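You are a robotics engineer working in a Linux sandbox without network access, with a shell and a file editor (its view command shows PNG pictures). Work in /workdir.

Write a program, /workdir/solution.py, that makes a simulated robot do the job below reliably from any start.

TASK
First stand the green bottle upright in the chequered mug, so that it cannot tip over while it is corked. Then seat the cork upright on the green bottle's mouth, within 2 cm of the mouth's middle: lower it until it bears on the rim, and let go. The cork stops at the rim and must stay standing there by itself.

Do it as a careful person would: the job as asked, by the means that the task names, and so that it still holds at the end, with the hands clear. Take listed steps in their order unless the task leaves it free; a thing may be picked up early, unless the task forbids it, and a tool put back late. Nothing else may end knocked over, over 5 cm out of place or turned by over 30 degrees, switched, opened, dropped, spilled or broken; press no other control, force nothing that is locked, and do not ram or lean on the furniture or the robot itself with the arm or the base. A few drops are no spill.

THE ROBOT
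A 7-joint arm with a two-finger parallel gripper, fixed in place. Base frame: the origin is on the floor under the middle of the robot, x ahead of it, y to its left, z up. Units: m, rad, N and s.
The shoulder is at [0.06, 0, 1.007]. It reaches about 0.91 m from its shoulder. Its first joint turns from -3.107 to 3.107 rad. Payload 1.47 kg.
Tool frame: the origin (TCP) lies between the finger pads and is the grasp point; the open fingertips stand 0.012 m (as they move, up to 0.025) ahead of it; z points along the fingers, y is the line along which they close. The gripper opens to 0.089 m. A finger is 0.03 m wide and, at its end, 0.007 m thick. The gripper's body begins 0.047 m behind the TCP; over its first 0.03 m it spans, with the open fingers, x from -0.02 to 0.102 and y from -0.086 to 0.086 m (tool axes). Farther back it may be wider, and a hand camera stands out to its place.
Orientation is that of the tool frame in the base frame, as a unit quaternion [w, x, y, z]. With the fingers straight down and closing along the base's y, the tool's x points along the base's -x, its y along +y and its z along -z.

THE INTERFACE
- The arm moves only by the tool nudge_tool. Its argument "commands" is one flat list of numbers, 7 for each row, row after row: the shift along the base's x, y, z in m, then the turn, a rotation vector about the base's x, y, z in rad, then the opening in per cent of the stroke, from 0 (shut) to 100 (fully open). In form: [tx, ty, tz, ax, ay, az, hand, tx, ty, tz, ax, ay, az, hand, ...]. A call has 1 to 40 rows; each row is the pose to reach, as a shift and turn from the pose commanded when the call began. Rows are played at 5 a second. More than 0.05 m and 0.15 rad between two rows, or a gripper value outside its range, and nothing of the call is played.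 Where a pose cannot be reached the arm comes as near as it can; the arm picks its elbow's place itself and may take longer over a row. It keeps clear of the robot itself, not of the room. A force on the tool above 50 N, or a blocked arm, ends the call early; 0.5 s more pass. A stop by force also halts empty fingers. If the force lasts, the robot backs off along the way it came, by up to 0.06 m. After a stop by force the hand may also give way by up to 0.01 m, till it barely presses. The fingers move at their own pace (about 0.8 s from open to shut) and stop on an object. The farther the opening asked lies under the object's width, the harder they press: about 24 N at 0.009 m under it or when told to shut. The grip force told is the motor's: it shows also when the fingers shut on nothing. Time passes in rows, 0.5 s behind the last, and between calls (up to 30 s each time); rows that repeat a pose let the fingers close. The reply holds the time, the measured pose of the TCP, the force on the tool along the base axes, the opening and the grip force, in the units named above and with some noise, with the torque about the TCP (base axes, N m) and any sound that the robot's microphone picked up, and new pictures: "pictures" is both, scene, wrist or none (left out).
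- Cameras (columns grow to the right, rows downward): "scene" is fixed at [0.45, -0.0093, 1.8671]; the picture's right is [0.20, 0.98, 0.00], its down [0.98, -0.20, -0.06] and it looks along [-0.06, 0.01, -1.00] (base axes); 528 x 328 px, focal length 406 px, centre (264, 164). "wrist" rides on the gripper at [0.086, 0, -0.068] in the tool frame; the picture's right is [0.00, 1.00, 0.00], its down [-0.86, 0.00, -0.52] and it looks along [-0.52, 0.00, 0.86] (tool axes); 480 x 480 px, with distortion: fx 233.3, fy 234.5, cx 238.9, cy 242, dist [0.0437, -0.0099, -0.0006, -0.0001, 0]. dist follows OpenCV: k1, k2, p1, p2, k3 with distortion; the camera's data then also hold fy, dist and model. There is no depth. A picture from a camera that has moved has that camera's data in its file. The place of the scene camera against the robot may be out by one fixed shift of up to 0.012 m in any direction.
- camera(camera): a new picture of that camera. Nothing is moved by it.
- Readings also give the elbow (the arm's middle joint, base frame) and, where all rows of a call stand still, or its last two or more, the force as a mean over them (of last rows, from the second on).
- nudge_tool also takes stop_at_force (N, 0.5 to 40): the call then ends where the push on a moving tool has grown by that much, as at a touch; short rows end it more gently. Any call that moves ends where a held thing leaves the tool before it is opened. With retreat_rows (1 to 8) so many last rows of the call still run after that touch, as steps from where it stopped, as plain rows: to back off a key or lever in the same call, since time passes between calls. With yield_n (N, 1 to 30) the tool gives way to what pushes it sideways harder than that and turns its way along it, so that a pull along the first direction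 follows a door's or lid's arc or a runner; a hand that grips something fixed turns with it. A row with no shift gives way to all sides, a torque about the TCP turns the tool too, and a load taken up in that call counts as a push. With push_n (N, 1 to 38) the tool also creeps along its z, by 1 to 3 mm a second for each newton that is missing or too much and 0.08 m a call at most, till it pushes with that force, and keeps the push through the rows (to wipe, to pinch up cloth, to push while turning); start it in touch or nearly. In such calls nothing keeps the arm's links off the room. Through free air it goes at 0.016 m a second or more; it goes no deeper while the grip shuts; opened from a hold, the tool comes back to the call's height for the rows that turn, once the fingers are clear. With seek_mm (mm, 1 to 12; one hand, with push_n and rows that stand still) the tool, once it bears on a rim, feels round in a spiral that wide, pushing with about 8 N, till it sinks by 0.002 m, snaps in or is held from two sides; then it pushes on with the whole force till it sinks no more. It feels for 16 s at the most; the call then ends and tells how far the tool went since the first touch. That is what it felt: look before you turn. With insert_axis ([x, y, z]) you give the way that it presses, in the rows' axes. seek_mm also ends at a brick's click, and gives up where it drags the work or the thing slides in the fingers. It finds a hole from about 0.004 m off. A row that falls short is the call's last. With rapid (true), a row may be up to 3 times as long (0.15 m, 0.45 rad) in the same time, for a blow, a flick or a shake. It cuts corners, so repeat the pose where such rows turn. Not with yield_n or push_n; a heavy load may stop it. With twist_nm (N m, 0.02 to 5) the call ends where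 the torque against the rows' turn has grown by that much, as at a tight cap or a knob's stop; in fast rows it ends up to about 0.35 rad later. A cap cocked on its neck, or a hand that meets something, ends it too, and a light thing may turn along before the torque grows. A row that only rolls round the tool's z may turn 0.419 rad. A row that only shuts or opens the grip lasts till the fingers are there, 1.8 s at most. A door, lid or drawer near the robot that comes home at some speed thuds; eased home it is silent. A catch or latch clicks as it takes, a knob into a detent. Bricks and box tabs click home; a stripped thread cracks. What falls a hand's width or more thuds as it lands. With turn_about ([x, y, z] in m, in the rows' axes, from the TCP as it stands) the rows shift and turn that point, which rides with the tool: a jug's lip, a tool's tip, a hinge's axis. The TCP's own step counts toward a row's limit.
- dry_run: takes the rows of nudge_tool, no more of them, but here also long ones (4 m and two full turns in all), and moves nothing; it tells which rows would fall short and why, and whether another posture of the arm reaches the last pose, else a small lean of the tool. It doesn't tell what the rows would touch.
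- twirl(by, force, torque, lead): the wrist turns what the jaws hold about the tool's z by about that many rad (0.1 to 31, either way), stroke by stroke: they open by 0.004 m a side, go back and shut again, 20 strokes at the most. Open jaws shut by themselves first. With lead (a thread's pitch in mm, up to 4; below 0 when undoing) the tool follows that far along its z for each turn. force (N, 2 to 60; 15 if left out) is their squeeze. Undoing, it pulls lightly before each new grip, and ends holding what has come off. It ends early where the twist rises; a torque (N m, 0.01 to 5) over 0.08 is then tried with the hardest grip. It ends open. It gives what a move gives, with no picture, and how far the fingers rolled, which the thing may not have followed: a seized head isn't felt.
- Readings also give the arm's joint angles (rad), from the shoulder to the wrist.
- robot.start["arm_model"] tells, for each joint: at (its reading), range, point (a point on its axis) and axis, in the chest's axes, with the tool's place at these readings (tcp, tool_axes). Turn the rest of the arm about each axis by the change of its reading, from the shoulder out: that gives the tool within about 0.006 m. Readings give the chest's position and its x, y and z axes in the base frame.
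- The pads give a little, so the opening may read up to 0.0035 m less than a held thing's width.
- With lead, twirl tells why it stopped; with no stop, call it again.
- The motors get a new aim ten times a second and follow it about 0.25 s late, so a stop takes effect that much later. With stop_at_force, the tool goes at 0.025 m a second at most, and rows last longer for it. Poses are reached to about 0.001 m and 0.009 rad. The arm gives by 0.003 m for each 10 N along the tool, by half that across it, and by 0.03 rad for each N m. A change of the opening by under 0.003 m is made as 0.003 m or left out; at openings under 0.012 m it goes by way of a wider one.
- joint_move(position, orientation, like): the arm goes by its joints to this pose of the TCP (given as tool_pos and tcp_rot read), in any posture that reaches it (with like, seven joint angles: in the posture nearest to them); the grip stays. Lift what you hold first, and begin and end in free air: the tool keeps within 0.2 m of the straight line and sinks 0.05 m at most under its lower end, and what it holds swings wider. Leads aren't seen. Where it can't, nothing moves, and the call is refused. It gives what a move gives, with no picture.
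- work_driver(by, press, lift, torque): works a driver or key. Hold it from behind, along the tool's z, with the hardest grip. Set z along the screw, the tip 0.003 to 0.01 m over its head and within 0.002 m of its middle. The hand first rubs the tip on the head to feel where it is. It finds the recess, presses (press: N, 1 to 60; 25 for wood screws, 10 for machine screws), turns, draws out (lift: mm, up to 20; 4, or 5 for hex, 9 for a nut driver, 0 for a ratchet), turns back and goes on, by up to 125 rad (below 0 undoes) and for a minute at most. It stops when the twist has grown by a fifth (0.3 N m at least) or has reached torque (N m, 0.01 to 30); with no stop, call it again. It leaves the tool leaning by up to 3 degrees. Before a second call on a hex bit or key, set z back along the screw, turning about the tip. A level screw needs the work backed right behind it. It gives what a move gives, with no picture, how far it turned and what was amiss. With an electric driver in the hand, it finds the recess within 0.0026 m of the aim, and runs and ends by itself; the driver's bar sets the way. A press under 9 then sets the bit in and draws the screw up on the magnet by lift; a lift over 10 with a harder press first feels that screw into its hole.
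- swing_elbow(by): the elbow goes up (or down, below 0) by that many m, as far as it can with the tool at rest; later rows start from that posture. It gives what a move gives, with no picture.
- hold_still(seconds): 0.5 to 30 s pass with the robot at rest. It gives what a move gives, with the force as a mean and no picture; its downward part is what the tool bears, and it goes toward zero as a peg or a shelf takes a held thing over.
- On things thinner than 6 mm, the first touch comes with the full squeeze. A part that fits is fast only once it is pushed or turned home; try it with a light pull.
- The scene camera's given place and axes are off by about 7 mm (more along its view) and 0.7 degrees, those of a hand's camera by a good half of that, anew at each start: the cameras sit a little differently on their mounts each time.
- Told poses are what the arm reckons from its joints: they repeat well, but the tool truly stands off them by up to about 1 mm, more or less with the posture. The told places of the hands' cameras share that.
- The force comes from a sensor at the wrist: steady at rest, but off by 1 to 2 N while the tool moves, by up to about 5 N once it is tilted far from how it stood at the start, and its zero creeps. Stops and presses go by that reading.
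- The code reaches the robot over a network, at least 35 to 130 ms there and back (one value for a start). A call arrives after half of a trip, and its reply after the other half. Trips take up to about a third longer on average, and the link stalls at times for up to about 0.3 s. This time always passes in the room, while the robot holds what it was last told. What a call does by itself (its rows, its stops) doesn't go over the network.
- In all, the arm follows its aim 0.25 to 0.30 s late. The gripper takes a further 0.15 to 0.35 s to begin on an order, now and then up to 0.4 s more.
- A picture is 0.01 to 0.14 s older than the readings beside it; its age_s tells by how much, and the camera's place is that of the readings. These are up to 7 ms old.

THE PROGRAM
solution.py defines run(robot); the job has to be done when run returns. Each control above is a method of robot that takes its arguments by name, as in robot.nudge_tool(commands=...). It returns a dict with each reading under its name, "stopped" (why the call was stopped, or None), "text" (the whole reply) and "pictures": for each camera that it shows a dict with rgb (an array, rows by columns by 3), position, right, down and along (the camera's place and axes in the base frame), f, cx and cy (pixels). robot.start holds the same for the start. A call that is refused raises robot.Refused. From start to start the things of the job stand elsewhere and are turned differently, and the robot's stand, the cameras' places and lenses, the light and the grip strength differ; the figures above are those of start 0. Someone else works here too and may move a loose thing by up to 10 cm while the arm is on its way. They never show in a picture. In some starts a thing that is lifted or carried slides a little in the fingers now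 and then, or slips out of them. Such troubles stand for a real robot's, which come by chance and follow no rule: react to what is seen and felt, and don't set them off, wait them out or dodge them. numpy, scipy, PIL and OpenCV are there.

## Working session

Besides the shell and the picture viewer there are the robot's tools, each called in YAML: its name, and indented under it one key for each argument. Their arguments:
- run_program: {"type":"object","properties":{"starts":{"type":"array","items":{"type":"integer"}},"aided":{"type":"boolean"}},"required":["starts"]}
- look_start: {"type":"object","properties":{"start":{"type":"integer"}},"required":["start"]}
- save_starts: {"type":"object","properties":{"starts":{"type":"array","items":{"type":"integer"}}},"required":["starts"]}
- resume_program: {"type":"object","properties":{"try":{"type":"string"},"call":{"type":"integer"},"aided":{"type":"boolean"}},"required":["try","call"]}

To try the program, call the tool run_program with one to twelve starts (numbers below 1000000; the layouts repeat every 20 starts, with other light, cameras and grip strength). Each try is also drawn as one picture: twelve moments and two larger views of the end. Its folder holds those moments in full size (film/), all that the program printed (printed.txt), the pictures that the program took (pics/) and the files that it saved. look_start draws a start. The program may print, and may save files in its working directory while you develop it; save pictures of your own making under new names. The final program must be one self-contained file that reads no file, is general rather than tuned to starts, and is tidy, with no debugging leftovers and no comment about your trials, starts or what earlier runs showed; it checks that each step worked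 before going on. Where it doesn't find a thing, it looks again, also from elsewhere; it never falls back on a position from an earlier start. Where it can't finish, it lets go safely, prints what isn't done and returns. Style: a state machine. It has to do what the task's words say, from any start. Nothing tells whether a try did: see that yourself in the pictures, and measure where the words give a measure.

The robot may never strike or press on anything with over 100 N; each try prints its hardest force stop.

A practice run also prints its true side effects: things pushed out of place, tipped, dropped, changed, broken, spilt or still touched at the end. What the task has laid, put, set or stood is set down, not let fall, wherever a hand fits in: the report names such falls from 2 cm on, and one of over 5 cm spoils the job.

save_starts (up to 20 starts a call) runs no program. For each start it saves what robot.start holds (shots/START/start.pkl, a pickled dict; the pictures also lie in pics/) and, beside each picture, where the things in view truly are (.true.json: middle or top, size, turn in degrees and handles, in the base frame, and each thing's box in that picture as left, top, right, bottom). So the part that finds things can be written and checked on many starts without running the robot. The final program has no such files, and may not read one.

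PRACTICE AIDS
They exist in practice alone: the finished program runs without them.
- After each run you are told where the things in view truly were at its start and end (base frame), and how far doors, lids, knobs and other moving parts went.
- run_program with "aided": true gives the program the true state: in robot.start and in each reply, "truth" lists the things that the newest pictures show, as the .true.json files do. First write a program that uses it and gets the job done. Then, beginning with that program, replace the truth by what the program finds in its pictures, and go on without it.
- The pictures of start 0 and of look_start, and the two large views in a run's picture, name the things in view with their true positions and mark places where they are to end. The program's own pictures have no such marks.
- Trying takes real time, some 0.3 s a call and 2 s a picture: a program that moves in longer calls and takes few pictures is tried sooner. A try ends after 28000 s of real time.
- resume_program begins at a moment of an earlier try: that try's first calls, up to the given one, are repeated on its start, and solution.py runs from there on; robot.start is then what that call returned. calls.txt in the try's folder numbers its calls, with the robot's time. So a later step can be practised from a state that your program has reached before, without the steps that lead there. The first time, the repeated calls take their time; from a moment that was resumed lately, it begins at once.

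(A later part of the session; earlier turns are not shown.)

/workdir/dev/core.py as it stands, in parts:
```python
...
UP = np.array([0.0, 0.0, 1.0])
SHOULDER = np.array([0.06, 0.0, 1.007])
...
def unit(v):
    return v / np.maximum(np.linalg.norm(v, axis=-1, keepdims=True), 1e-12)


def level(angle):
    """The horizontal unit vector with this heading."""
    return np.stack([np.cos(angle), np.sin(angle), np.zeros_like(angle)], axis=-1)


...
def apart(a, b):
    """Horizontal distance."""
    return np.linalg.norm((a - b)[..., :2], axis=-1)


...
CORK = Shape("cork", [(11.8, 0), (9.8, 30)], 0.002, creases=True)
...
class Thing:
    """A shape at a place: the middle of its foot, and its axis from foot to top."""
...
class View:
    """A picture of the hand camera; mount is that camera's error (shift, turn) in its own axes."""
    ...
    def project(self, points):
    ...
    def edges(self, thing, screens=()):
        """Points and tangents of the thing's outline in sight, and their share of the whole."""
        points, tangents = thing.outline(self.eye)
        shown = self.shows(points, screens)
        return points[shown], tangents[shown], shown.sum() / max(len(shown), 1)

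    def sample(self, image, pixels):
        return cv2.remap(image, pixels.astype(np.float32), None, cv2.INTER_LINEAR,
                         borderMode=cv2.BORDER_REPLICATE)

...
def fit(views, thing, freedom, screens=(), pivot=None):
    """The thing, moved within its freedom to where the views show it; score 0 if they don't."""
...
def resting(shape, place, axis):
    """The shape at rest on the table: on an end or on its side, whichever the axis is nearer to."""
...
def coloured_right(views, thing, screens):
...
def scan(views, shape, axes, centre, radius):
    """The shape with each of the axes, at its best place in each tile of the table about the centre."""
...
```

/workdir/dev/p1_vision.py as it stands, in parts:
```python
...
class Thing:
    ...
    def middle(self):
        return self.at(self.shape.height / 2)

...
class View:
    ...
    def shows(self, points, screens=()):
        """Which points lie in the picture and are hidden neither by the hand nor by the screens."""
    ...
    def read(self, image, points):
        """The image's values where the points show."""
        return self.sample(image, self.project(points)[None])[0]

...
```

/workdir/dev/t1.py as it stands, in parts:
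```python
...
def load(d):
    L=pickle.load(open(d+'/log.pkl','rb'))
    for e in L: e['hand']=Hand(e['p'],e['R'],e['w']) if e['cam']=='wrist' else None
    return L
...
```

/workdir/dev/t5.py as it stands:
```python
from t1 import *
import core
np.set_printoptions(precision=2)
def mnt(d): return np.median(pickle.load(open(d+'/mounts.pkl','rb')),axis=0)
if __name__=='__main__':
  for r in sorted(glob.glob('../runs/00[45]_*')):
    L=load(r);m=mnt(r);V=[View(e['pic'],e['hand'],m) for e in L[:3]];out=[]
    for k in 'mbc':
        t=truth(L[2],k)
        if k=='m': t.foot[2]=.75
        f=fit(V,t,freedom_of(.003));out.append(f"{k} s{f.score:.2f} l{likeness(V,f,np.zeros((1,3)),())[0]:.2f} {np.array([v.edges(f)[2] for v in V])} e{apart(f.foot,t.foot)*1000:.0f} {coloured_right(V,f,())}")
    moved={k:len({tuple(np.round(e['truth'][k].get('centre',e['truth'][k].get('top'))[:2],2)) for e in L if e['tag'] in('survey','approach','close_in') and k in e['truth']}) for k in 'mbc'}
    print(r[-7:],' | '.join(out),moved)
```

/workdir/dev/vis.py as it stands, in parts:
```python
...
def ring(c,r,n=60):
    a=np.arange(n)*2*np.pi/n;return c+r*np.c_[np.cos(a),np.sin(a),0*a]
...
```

```bash
cd /workdir; for s in 40 47 45 43; do echo S$s; sed -n '/== after_slip/,$p' runs/006_start$s/log.txt | grep -v 'every row' | sed 's/b\[[^]]*\][0-9]* m\[[^]]*\]//' | cut -c1-220 | head -62; done
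```

```text
S40
== after_slip cork
  #42 nudge_tool t72.8 [0.5025, 0.3128, 1.0775] w0.06 F[-0.1, -0.3, -0.2] q[ 0.6  0.4  0.1  1.2 -0.2  1.7  2.2]  
  #43 nudge_tool t75.2 [0.4754, 0.3004, 1.0998] w0.06 F[0.1, -0.1, 0.0] q[ 0.6  0.1  0.   1.5 -0.   1.5  2.7]  
  #44 nudge_tool t77.0 [0.4754, 0.3004, 1.0998] w0.0888 F[0.1, -0.2, 0.1] q[ 0.6  0.1  0.   1.5 -0.   1.5  2.7]  
== resume cork
== find cork
  #46 nudge_tool t78.0 [0.4756, 0.301, 1.1003] w0.0888 F[-0.1, 0.0, 0.0] q[ 0.6  0.1  0.   1.5 -0.   1.5  2.7]  
  #47 shot 14  c[0.572, 0.342, 0.761]94
  #49 nudge_tool t79.6 [0.539, 0.2031, 1.0999] w0.0888 F[0.2, 0.0, -0.1] q[ 0.5  0.2 -0.1  1.5  0.   1.5  2.6]  
  #50 shot 15  c[0.572, 0.342, 0.761]94
     fit cork [0.6252 0.1104 0.983 ] ax[0. 0. 1.] s0.56 d [-4.9  1.2  0. ]
     search cork True 2 cork [0.3953 0.8039 0.7618] ax[-0.976 -0.21  -0.067] s0.96 5.2s
== resume cork
== approach cork
  #51 dry would fall short: row 10, 11, 12 (row 10: the arm is stretched; short by 0.127 m and 0.0 rad; no clear posture reaches the last pose from here)
  #52 dry would fall short: row 10, 11, 12 (row 10: the arm is stretched; short by 0.078 m and 0.0 rad; no clear posture reaches the last pose from here)
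  #53 dry would fall short: row 9, 10, 11, 12 (row 9: the arm is stretched; short by 0.077 m and 0.0 rad; no clear posture reaches the last pose from here)
  #54 dry would fall short: row 8, 9, 10, 11, 12 (row 8: the arm is stretched; short by 0.01 m and 0.0 rad; no clear posture reaches the last pose from here)
== give_up cork
  #55 nudge_tool t86.8 [0.4356, 0.1367, 1.1489] w0.0888 F[0.1, -0.1, 0.0] q[ 0.4 -0.2 -0.1  1.8 -0.   1.6  2.7]  
S47
== after_slip cork
  #42 nudge_tool t80.7 [0.4949, 0.2067, 1.0588] w0.0599 F[0.5, 0.4, -0.1] q[-0.7 -0.6  1.1  2.2  0.3  0.9  0.5]  
  #43 nudge_tool t86.3 [0.4386, 0.2042, 1.0997] w0.0599 F[0.1, -0.2, 0.2] q[-1.1 -0.7  1.1  1.8  0.6  1.7  2.1]  
  #44 nudge_tool t87.9 [0.4386, 0.2042, 1.0997] w0.0888 F[0.0, -0.3, 0.1] q[-1.1 -0.7  1.1  1.8  0.6  1.7  2.1]  
== resume cork
== find cork
  #46 nudge_tool t89.0 [0.4376, 0.2041, 1.1001] w0.0888 F[0.1, -0.2, 0.3] q[-1.1 -0.7  1.1  1.8  0.6  1.7  2.1]  
  #47 shot 14  c[0.537, 0.216, 0.762]89
  #49 nudge_tool t91.1 [0.5667, 0.1211, 1.1] w0.0888 F[0.1, 0.2, 0.2] q[-1.9 -0.6  1.6  1.4  0.6  1.7  2.2]  
  #50 shot 15  c[0.537, 0.216, 0.762]89
     fit cork [0.5794 0.0063 0.983 ] ax[0. 0. 1.] s0.42 d [-1.7 -0.5  0. ]
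     search cork True 2 cork [0.5458 0.2312 0.7618] ax[-0.398 -0.915 -0.067] s0.95 5.8s
== resume cork
== approach cork
  #51 dry would fall short: row 9, 10, 11, 12, 13, 14 (row 9: joint 7 at its end (1 is at the shoulder); short by 0.003 m and 1.955 rad; another posture of the 
  #52 dry would fall short: row 10, 11, 12, 13, 14, 15 (row 10: joint 7 at its end (1 is at the shoulder); short by 0.002 m and 1.85 rad; another posture of the
  #53 dry would fall short: row 9, 10, 11, 12, 13, 14 (row 9: joint 7 at its end (1 is at the shoulder); short by 0.004 m and 2.007 rad; another posture of the 
  #54 dry would fall short: row 9, 10, 11, 12, 13, 14 (row 9: joint 7 at its end (1 is at the shoulder); short by 0.004 m and 2.042 rad; another posture of the 
== give_up cork
  #55 nudge_tool t99.1 [0.4354, 0.1372, 1.1503] w0.0888 F[0.0, -0.2, 0.5] q[-1.2 -0.7  1.   1.7  0.6  1.8  2.1]  
S45
== after_slip cork
  #42 nudge_tool t81.2 [0.4523, 0.3049, 1.0757] w0.0605 F[-0.4, 0.3, 0.2] q[ 0.7  0.2  0.1  1.4 -0.3  1.7  2.3]  
  #43 nudge_tool t83.9 [0.4258, 0.2895, 1.1002] w0.0605 F[-0.5, 0.1, -0.3] q[ 0.6 -0.   0.   1.7 -0.   1.5  2.6]  
  #44 nudge_tool t85.8 [0.4259, 0.2894, 1.1] w0.0889 F[-0.4, 0.2, -0.3] q[ 0.6 -0.   0.   1.7 -0.   1.5  2.6]  
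== resume cork
== find cork
  #46 nudge_tool t87.0 [0.4252, 0.2892, 1.0998] w0.0889 F[-0.7, 0.1, -0.5] q[ 0.6 -0.   0.   1.7  0.   1.5  2.7]  
  #47 shot 14  c[0.575, 0.314, 0.765]0
  #49 nudge_tool t89.2 [0.5338, 0.2152, 1.1002] w0.0889 F[-0.7, 0.4, -0.1] q[ 0.5  0.2 -0.1  1.5  0.   1.5  2.6]  
  #50 shot 15  c[0.575, 0.314, 0.765]0
     fit cork [0.5774 0.0583 0.983 ] ax[0. 0. 1.] s0.51 d [-0.6 -0.2  0. ]
     search cork True 2 None 5.6s
  #52 nudge_tool t96.8 [0.4432, 0.1686, 1.1001] w0.0889 F[-0.6, 0.1, 0.1] q[ 0.5 -0.2 -0.1  1.9 -0.   1.5  2.7]  
  #53 shot 16  c[0.575, 0.314, 0.765]0
     fit cork [0.5773 0.0582 0.983 ] ax[0. 0. 1.] s0.40 d [-0.6 -0.3  0. ]
     search cork True 3 None 8.4s
  #55 nudge_tool t106.8 [0.4352, 0.137, 1.1498] w0.0889 F[-0.7, 0.3, 0.1] q[ 0.5 -0.2 -0.1  1.8 -0.   1.6  2.7]  
  #56 shot 17  c[0.575, 0.314, 0.765]0
     fit cork [0.5769 0.0582 0.983 ] ax[0. 0. 1.] s0.40 d [-1.1 -0.3  0. ]
     search cork True 3 cork [0.4075 0.0283 0.7618] ax[-0.997  0.047 -0.067] s0.63 8.9s
== resume cork
== approach cork
  #58 nudge_tool t121.8 [0.3689, 0.0386, 1.0344] w0.0889 F[-0.2, 0.0, -1.1] q[ 0.7 -0.9 -0.4  2.6 -0.5  1.2  0.8]  
  #59 nudge_tool t124.5 [0.3627, 0.03, 0.8254] w0.0889 F[-0.3, 0.1, -1.2] q[ 0.6 -0.5 -0.7  3.  -1.1  0.4  0.9]  
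  #60 shot 18  c[0.575, 0.314, 0.765]0
     fit cork [0.4084 0.0312 0.7618] ax[-0.998  0.002 -0.067] s0.59 d [0.9 3.  0. ]
     fit cork [0.3786 0.0278 0.7618] ax[ 0.997 -0.048 -0.067] s0.63 d [ 1.1 -1.9  0. ]
== approach cork
  #62 nudge_tool t130.7 [0.3851, 0.028, 1.0254] w0.0889 F[-0.6, -0.2, -0.3] q[ 1.3 -1.1 -0.9  2.3 -0.6  1.6 -0.8]  
  #63 nudge_tool t136.2 [0.4045, 0.0262, 0.8234] w0.0889 F[-0.5, 0.0, 0.1] q[ 1.6 -1.5 -1.4  2.5 -1.3  1.6 -2. ]  
  #64 shot 19  c[0.575, 0.314, 0.765]0
     fit cork [0.3656 0.0278 0.7618] ax[ 0.997 -0.046 -0.067] s0.52 d [-13.   0.   0.]
     fit cork [0.3961 0.0285 0.7618] ax[-0.997  0.034 -0.067] s0.36 d [-12.5   2.1   0. ]
     search cork True 1 None 0.6s
== find cork
  #65 dry would fall short: row 11, 12, 13 (row 11: the arm would meet the robot's body; short by 0.002 m and 0.855 rad; another posture of the arm reaches the 
  #66 dry would fall short: row 11, 12, 13, 14, 15, 16 (row 11: the arm would meet the robot's body; short by 0.002 m and 1.588 rad; another posture of the arm 
  #67 dry would fall short: row 11, 12, 13, 14 (row 11: the arm would meet the robot's body; short by 0.003 m and 1.152 rad; another posture of the arm reaches 
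  #68 dry would fall short: row 11, 12, 13, 14, 15 (row 11: the arm would meet the robot's body; short by 0.003 m and 1.309 rad; another posture of the arm reac
  #69 dry would fall short: row 11, 12, 13, 14, 15, 16 (row 11: the arm would meet the robot's body; short by 0.003 m and 1.536 rad; another posture of the arm 
  #70 dry would fall short: row 11, 12, 13, 14, 15, 16, 17 (row 11: the arm would meet the robot's body; short by 0.006 m and 1.798 rad; another posture of the 
  #71 dry would fall short: row 11, 12, 13, 14, 15, 16, 17, 18 (row 11: joint 7 at its end (1 is at the shoulder); short by 0.006 m and 1.937 rad; another postu
  #72 dry would fall short: row 11, 12, 13, 14, 15, 16, 17 (row 11: joint 7 at its end (1 is at the shoulder); short by 0.004 m and 1.78 rad; another posture of
  #73 dry would fall short: row 11, 12, 13, 14, 15 (row 11: joint 7 at its end (1 is at the shoulder); short by 0.005 m and 1.257 rad; another posture of the ar
  #74 dry would fall short: row 11, 12, 13, 14 (row 11: joint 1, 7 at its end (1 is at the shoulder); short by 0.004 m and 0.838 rad; another posture of the arm
  #75 dry would fall short: row 11, 12, 13, 14, 15 (row 11: the arm would meet the robot's body; short by 0.002 m and 1.309 rad; another posture of the arm reac
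== give_up cork
  #76 nudge_tool t144.3 [0.4152, 0.0626, 1.0655] w0.0889 F[-0.4, -0.2, -0.4] q[ 1.5 -0.8 -0.9  2.1 -0.6  1.6 -0.5]  
  #77 nudge_tool t150.2 [0.4293, 0.1126, 1.1231] w0.0889 F[-0.7, -0.2, 0.0] q[ 1.  -0.4 -0.5  1.9 -0.2  1.6  1.6]  
  #78 nudge_tool t153.5 [0.4356, 0.1368, 1.1496] w0.0889 F[-0.4, -0.1, 0.1] q[ 0.8 -0.3 -0.4  1.8 -0.1  1.6  2.7]  
S43
== after_slip cork
  #41 nudge_tool t81.1 [0.4959, 0.3717, 1.0633] w0.0599 F[0.3, 1.0, -0.1] q[ 0.8  0.3  0.1  1.4 -0.6  1.4  1.7]  
  #42 nudge_tool t85.5 [0.4487, 0.346, 1.1002] w0.0599 F[0.3, 0.3, 0.2] q[ 0.7  0.2  0.   1.5 -0.   1.5  2.6]  
  #43 nudge_tool t87.4 [0.4487, 0.3461, 1.1003] w0.0887 F[0.1, 0.2, 0.2] q[ 0.7  0.2  0.   1.5 -0.   1.5  2.7]  
== resume cork
== find cork
  #45 nudge_tool t88.6 [0.448, 0.3463, 1.1002] w0.0887 F[0.1, 0.4, 0.1] q[0.7 0.2 0.  1.5 0.  1.5 2.6]  
  #46 shot 14  c[0.602, 0.446, 0.765]0
  #48 nudge_tool t90.5 [0.513, 0.2561, 1.0993] w0.0887 F[0.0, 0.9, 0.0] q[ 0.6  0.2 -0.1  1.5  0.   1.5  2.6]  
  #49 shot 15  c[0.602, 0.446, 0.765]0
     fit cork [0.5795 0.1125 0.983 ] ax[0. 0. 1.] s0.52 d [-2.6  1.1  0. ]
     search cork True 2 cork [0.6002 0.4449 0.75  ] ax[0. 0. 1.] s1.00 5.1s
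== resume cork
== approach cork
  #51 nudge_tool t99.7 [0.5936, 0.4302, 0.8298] w0.0887 F[0.1, 0.6, 0.0] q[0.6 0.7 0.  1.6 0.3 0.6 2.4]  
  #52 shot 16  c[0.602, 0.446, 0.765]0
     fit cork [0.6028 0.4459 0.75  ] ax[0. 0. 1.] s0.99 d [2.6 0.9 0. ]
     fit cork [0.6017 0.4437 0.78  ] ax[ 0.  0. -1.] s0.85 d [ 1.5 -1.2  0. ]
== close_in cork
  #53 nudge_tool t102.5 [0.6029, 0.4461, 0.785] w0.0887 F[0.2, 0.3, 0.1] q[0.6 0.8 0.  1.5 0.3 0.6 2.4]  
  #54 shot 17  c[0.602, 0.446, 0.765]0
     fit cork [0.6031 0.4463 0.75  ] ax[0. 0. 1.] s0.99 d [0.3 0.4 0. ]
     fit cork [0.6029 0.444  0.78  ] ax[ 0.  0. -1.] s0.63 d [ 0.1 -1.8  0. ]
== grip cork
  #55 nudge_tool t104.8 [0.6029, 0.4456, 0.7863] w0.0223 F[0.2, 1.0, 1.9] q[0.6 0.8 0.  1.5 0.3 0.6 2.4]  
  #56 nudge_tool t106.3 [0.6023, 0.4457, 0.8158] w0.0223 F[-0.1, 0.6, 0.2] q[0.6 0.8 0.  1.5 0.3 0.6 2.4]  
  #57 shot 18  c[0.602, 0.445, 0.794]0
     fit cork [0.6027 0.446  0.779 ] ax[-0.001  0.013  1.   ] s1.00 d [ 0.1 -0.2 -0.5]
== carry cork
  #59 nudge_tool t111.3 [0.5812, 0.1108, 1.0593] w0.0223 F[0.3, 0.5, 0.2] q[ 0.4 -0.1 -0.2  1.9  0.2  1.   2.5]  
  #60 shot 19  c[0.581, 0.111, 1.038]0
     fit cork [0.5814 0.1108 1.0226] ax[-0.001 -0.003  1.   ] s1.00 d [-0.5 -0.5  0.1]
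     fit ed mug [0.5788 0.1089 0.75  ] ax[0. 0. 1.] s0.98 d [-0.9 -0.1  0. ]
     fit bottle [0.5825 0.1116 0.758 ] ax[0. 0. 1.] s1.00 d [0.4 0.3 0. ]
== aim cork
  #61 nudge_tool t113.0 [0.5826, 0.1116, 1.0345] w0.0223 F[0.2, 0.6, 0.1] q[ 0.4 -0.  -0.2  2.   0.2  0.9  2.5]  
  #62 shot 20  c[0.582, 0.112, 1.013]1
     fit cork [0.583  0.1114 0.9976] ax[-0.002  0.005  1.   ] s1.00 d [-0.1 -0.  -0.1]
     fit ed mug [0.579  0.1088 0.75  ] ax[0. 0. 1.] s0.95 d [ 0.2 -0.1  0. ]
     fit bottle [0.5823 0.1111 0.758 ] ax[0. 0. 1.] s1.00 d [-0.2 -0.5  0. ]
== lower cork
  #63 nudge_tool t116.0 [0.5822, 0.1121, 1.0196] w0.0223 F[0.3, 0.7, 1.2] q[ 0.4 -0.  -0.2  2.   0.2  0.8  2.5] stopped in row 11: the force on the tool changed by as much as was ask 
  #64 shot 21  c[0.582, 0.112, 0.998]0
     fit cork [0.582  0.1116 0.9828] ax[0.01  0.005 1.   ] s1.00 d [-0.3 -0.4  0.1]
     fit ed mug [0.5794 0.1087 0.75  ] ax[0. 0. 1.] s0.96 d [ 0.4 -0.2  0. ]
     fit bottle [0.5825 0.1111 0.758 ] ax[0. 0. 1.] s1.00 d [0.2 0.  0. ]
== release cork
  #65 nudge_tool t118.0 [0.5822, 0.1121, 1.0196] w0.0569 F[0.1, 0.4, 0.4] q[ 0.4 -0.  -0.2  2.   0.2  0.8  2.5]  
  #66 nudge_tool t119.9 [0.5642, 0.0969, 1.0808] w0.0569 F[0.0, 0.3, 0.2] q[ 0.4 -0.1 -0.2  2.   0.2  1.   2.5]  
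  #67 nudge_tool t121.8 [0.5642, 0.097, 1.0808] w0.0887 F[-0.1, 0.3, 0.3] q[ 0.4 -0.1 -0.2  2.   0.2  1.   2.5]  
== check cork
  #68 shot 22  c[0.582, 0.112, 0.998]0
  #69 nudge_tool t123.8 [0.4756, 0.1131, 1.1] w0.0887 F[-0.2, 0.3, -0.4] q[ 0.4 -0.2 -0.1  1.8 -0.   1.5  2.7]  
  #70 shot 23  c[0.582, 0.112, 0.998]0
     fit cork [0.5813 0.1119 0.983 ] ax[0. 0. 1.] s1.00 d [-0.7  0.3  0. ]
```

```bash
cd /workdir; python3 - <<'E'
import pickle,cv2,numpy as np
ims=[]
for r,idx in (('006_start40',[14,15]),('006_start45',[14,15]),('006_start45',[17,18])):
    L=pickle.load(open(f'runs/{r}/log.pkl','rb'))
    ims+=[L[i]['pic']['rgb'][:,:,::-1] for i in idx]
cv2.imwrite('dev/z.png',np.vstack([np.hstack(ims[0::2]),np.hstack(ims[1::2])]))
E
```

```text
(no output)
```

View /workdir/dev/z.png

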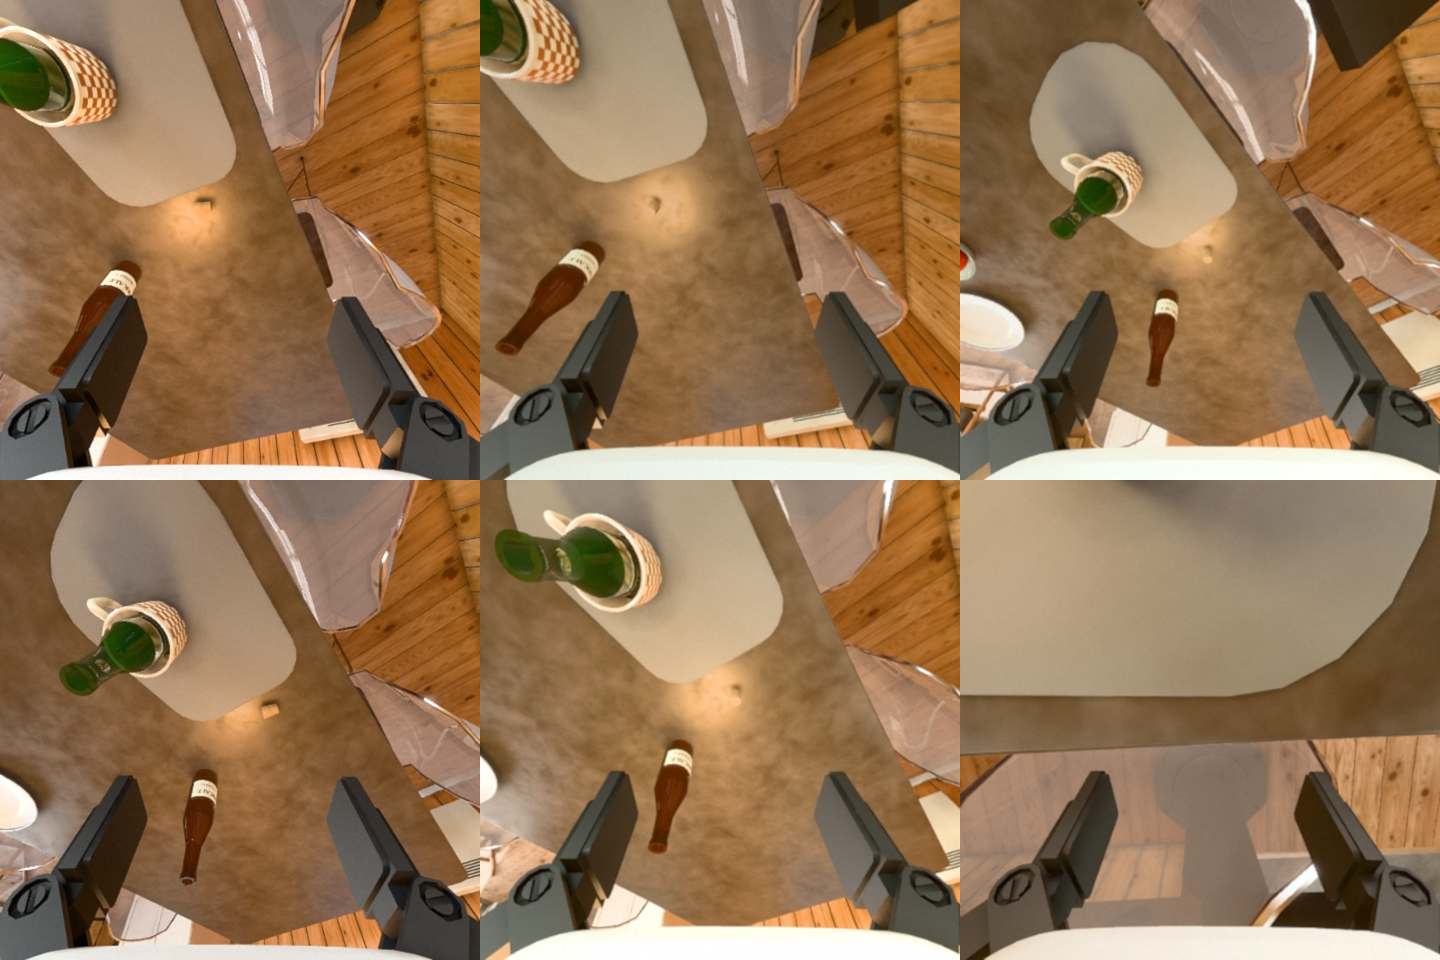

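```bash
cd /workdir/dev; cat > t7.py <<'E'
from t5 import *
import core
def cork_truth(e):
    t=e['truth']['c'];c=np.array(t['centre'])
    if t['tilt']<30: return [resting(CORK,c,UP)]
    return [resting(CORK,c,level(a)) for a in np.arange(13)*2*np.pi/13]
sets=[]
for r in sorted(glob.glob('../runs/00[456]_*')):
    L=load(r);m=mnt(r);F=[i for i,e in enumerate(L) if e['tag']=='find' and 'c' in e['truth'] and e['truth']['b']['centre'][2]>.866]
    idx=[[0,1,2]] if r[-2:] in('26','t2','34','29','27') else []
    idx+=[[j for j in (i-2,i-1,i) if j in F] for i in F if i-1 in F][:4]
    for ii in idx: sets.append((r[-7:],ii,[L[i] for i in ii],m))
out=[]
for name,ii,E,m in sets:
    V=[View(e['pic'],e['hand'],m) for e in E];c=np.array(E[-1]['truth']['c']['centre'])
    G=list(scan(V,CORK,[UP],SHOULDER,.95))+list(scan(V,CORK,level(np.arange(13)*2*np.pi/13),SHOULDER,.95))
    G=[g for g in sorted(G,key=lambda g:-g.score)[:150] if apart(g.middle,c)>.03 and coloured_right(V,g,())][:25]
    fr=lambda g:(lambda f:f[f.any(axis=1)])(np.diag([.0035,.0035,0,0,0,.13*g.lies]))
    out.append((name,ii,E,m,[fit(V,g,fr(g)) for g in cork_truth(E[-1])],[fit(V,g,fr(g)) for g in G]))
pickle.dump([(n,i,E,m,[(t.foot,t.axis,t.score) for t in T],[(t.foot,t.axis,t.score) for t in G]) for n,i,E,m,T,G in out],open('corkset.pkl','wb'))
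print(len(out))
E
time python3 t7.py
cat > t8.py <<'E'
from t5 import *
D=pickle.load(open('corkset.pkl','rb'))
def grain(v,floor,blur=.8):
    dx, dy = (cv2.Sobel(v.colour, -1, k, 1 - k) / 8 for k in (1, 0))
    T = np.dstack([t.sum(axis=-1) for t in (dx * dx - dy * dy, 2 * dx * dy, dx * dx + dy * dy)]);T=cv2.GaussianBlur(T,(0,0),blur)
    return T/(T[...,2:]+floor**2)
def feats(V,G,t):
    tot=np.zeros(4);w=.5
    for v,g in zip(V,G):
        p,tn,s=v.edges(t)
        if not s: continue
        px=v.project(p);x,y=unit(v.project(p+1e-4*tn)-px).T;W=np.c_[y*y-x*x,-2*x*y]
        a=(v.sample(g,px[None])[0][:,:2]*W).sum(1);side=W@W.mean(0)>0
        lo=min(a[side].mean() if side.any() else 0,a[~side].mean() if (~side).any() else 0)
        c=v.project(t.middle);ring=v.sample(g,(c+(px-c)*1.9)[None])[0]
        tot+=s*np.array([a.mean(),lo,ring[:,2].mean(),(ring[:,:2]*W).sum(1).mean()]);w+=s
    return tot/w
R={}
for floor in(.025,.012):
    for n,ii,E,m,T,Fa in D:
        V=[View(e['pic'],e['hand'],m) for e in E];G=[grain(v,floor) for v in V]
        f=lambda X:np.array([np.r_[feats(V,G,Thing(CORK,a,b)),s] for a,b,s in X])
        R[floor,n,tuple(ii)]=(f(T),f(Fa))
pickle.dump(R,open('corkfeat.pkl','wb'))
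for floor in(.025,.012):
    for name,w in dict(mean=[1,0,0,0,0],low=[0,1,0,0,0],ring=[1,0,-.5,0,0],lowring=[0,1,-.5,0,0],both=[.5,.5,-.4,0,0],ringdir=[1,0,0,-1,0],all=[.5,.5,-.3,-.5,0]).items():
        a=np.array([((T@w).max(),(F@w).max()) for k,(T,F) in R.items() if k[0]==floor])
        print(floor,name,'true',np.sort(a[:,0])[:7],'false',np.sort(a[:,1])[::-1][:5],'wins',(a[:,0]>a[:,1]).sum(),len(a))
print(np.sort([T[:,4].max() for T,F in R.values()])[:14:2],np.sort([F[:,4].max() for T,F in R.values()])[::-1][:14:2])
E
python3 t8.py
```

```text
21
0.025 mean true [0.26 0.29 0.32 0.33 0.41 0.44 0.46] false [0.42 0.42 0.41 0.4  0.4 ] wins 17 21
0.025 low true [0.21 0.23 0.29 0.3  0.38 0.42 0.42] false [0.37 0.35 0.34 0.32 0.31] wins 19 21
0.025 ring true [0.07 0.08 0.12 0.12 0.12 0.14 0.21] false [0.29 0.28 0.26 0.23 0.22] wins 13 21
0.025 lowring true [-0.03  0.05  0.08  0.09  0.1   0.13  0.16] false [0.09 0.08 0.07 0.07 0.07] wins 20 21
0.025 both true [0.06 0.1  0.15 0.15 0.16 0.19 0.24] false [0.16 0.16 0.14 0.13 0.13] wins 19 21
0.025 ringdir true [0.15 0.22 0.22 0.23 0.24 0.24 0.28] false [0.53 0.49 0.48 0.46 0.46] wins 5 21
0.025 all true [0.07 0.08 0.13 0.14 0.14 0.15 0.19] false [0.22 0.21 0.2  0.19 0.18] wins 18 21
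0.012 mean true [0.31 0.31 0.36 0.37 0.42 0.45 0.47] false [0.46 0.44 0.44 0.43 0.42] wins 17 21
0.012 low true [0.22 0.27 0.33 0.33 0.39 0.42 0.43] false [0.37 0.35 0.35 0.33 0.32] wins 20 21
0.012 ring true [-0.02  0.01  0.05  0.05  0.06  0.08  0.14] false [0.27 0.25 0.21 0.18 0.16] wins 12 21
0.012 lowring true [-0.12 -0.02  0.01  0.02  0.02  0.06  0.08] false [0.07 0.06 0.04 0.04 0.03] wins 19 21
0.012 both true [-0.01  0.05  0.09  0.1   0.11  0.15  0.18] false [0.14 0.14 0.12 0.11 0.1 ] wins 19 21
0.012 ringdir true [0.13 0.21 0.22 0.23 0.23 0.25 0.26] false [0.56 0.51 0.51 0.5  0.5 ] wins 5 21
0.012 all true [0.02 0.03 0.08 0.09 0.1  0.1  0.14] false [0.2  0.19 0.18 0.18 0.15] wins 17 21
[0.67 0.75 0.79 0.79 0.82 0.83 0.88] [1.   1.   1.   1.   0.98 0.97 0.96]
real	2m27.062s
user	2m37.948s
sys	0m0.671s
```

```bash
cd /workdir/dev; cat > t9.py <<'E'
from t5 import *
D=pickle.load(open('corkset.pkl','rb'));R=pickle.load(open('corkfeat.pkl','rb'))
def clutter(V,t,r):
    ring=t.middle+r*level(np.arange(24)*np.pi/12)
    return np.mean([np.median(np.linalg.norm(v.read(v.grain,ring),axis=1)) for v in V if v.shows(t.middle[None])[0]] or [1])
rows=[]
for n,ii,E,m,T,Fa in D:
    V=[View(e['pic'],e['hand'],m) for e in E]
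    fT,fF=R[.025,n,tuple(ii)];gT,gF=R[.012,n,tuple(ii)]
    k=fT[:,1].argmax();ct=clutter(V,Thing(CORK,*T[k][:2]),.035);cf=np.array([clutter(V,Thing(CORK,*x[:2]),.035) for x in Fa])
    ok=cf<.15
    j=np.argmax(fF[:,1]-~ok*9)
    print(n,ii,'T',fT[k,[0,1,4]],gT[k,1].round(2),round(ct,2),'| F pass',ok.sum(),*((fF[j,[0,1,4]],gF[j,1].round(2),cf[j].round(2),Fa[j][0]) if ok.any() else ()),'min clutter of low>.15',cf[fF[:,1]>.15].min(initial=9).round(2))
E
python3 t9.py
```

```text
_start0 [14, 15] T [0.57 0.53 0.97] 0.54 0.42 | F pass 0 min clutter of low>.15 0.27
_start2 [0, 1, 2] T [0.49 0.44 0.88] 0.46 0.59 | F pass 0 min clutter of low>.15 0.33
start23 [14, 15] T [0.57 0.53 1.  ] 0.54 0.36 | F pass 1 [0.3  0.12 0.73] 0.12 0.14 [0.61 0.03 0.75] min clutter of low>.15 0.62
start26 [0, 1, 2] T [0.41 0.38 0.79] 0.39 0.59 | F pass 0 min clutter of low>.15 0.29
start26 [11, 12] T [0.44 0.42 0.82] 0.43 0.58 | F pass 0 min clutter of low>.15 0.24
start27 [0, 1, 2] T [0.62 0.6  1.  ] 0.61 0.55 | F pass 0 min clutter of low>.15 0.75
start29 [0, 1, 2] T [0.67 0.61 1.  ] 0.61 0.53 | F pass 0 min clutter of low>.15 0.48
start31 [15, 16] T [0.54 0.49 0.92] 0.5 0.3 | F pass 0 min clutter of low>.15 0.59
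start31 [15, 16, 17] T [0.57 0.54 0.93] 0.54 0.32 | F pass 0 min clutter of low>.15 0.52
start31 [16, 17, 18] T [0.57 0.53 0.92] 0.54 0.39 | F pass 0 min clutter of low>.15 0.35
start31 [17, 18, 19] T [0.52 0.5  0.93] 0.51 0.48 | F pass 0 min clutter of low>.15 0.44
start32 [14, 15] T [0.5  0.46 0.95] 0.47 0.49 | F pass 0 min clutter of low>.15 0.49
start32 [19, 20] T [0.49 0.46 0.93] 0.47 0.58 | F pass 1 [0.27 0.05 0.61] 0.1 0.06 [0.61 0.02 0.76] min clutter of low>.15 0.37
start32 [24, 25] T [0.47 0.42 0.94] 0.42 0.56 | F pass 0 min clutter of low>.15 0.41
start34 [0, 1, 2] T [0.63 0.6  1.  ] 0.61 0.56 | F pass 0 min clutter of low>.15 0.67
start40 [14, 15] T [0.29 0.21 0.83] 0.22 0.44 | F pass 1 [ 0.31 -0.09  0.47] -0.11 0.05 [0.46 0.11 0.76] min clutter of low>.15 0.39
start43 [14, 15] T [0.62 0.58 1.  ] 0.59 0.39 | F pass 1 [ 0.26 -0.12  0.52] -0.11 0.15 [0.38 0.12 0.76] min clutter of low>.15 0.54
start45 [14, 15] T [0.26 0.23 0.67] 0.27 0.28 | F pass 0 min clutter of low>.15 0.38
start45 [14, 15, 16] T [0.32 0.29 0.75] 0.33 0.3 | F pass 0 min clutter of low>.15 0.33
start45 [15, 16, 17] T [0.33 0.3  0.79] 0.33 0.37 | F pass 0 min clutter of low>.15 0.69
start47 [14, 15] T [0.46 0.42 0.92] 0.43 0.35 | F pass 1 [ 0.35 -0.2   0.64] -0.23 0.12 [0.41 0.02 0.76] min clutter of low>.15 0.55
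```

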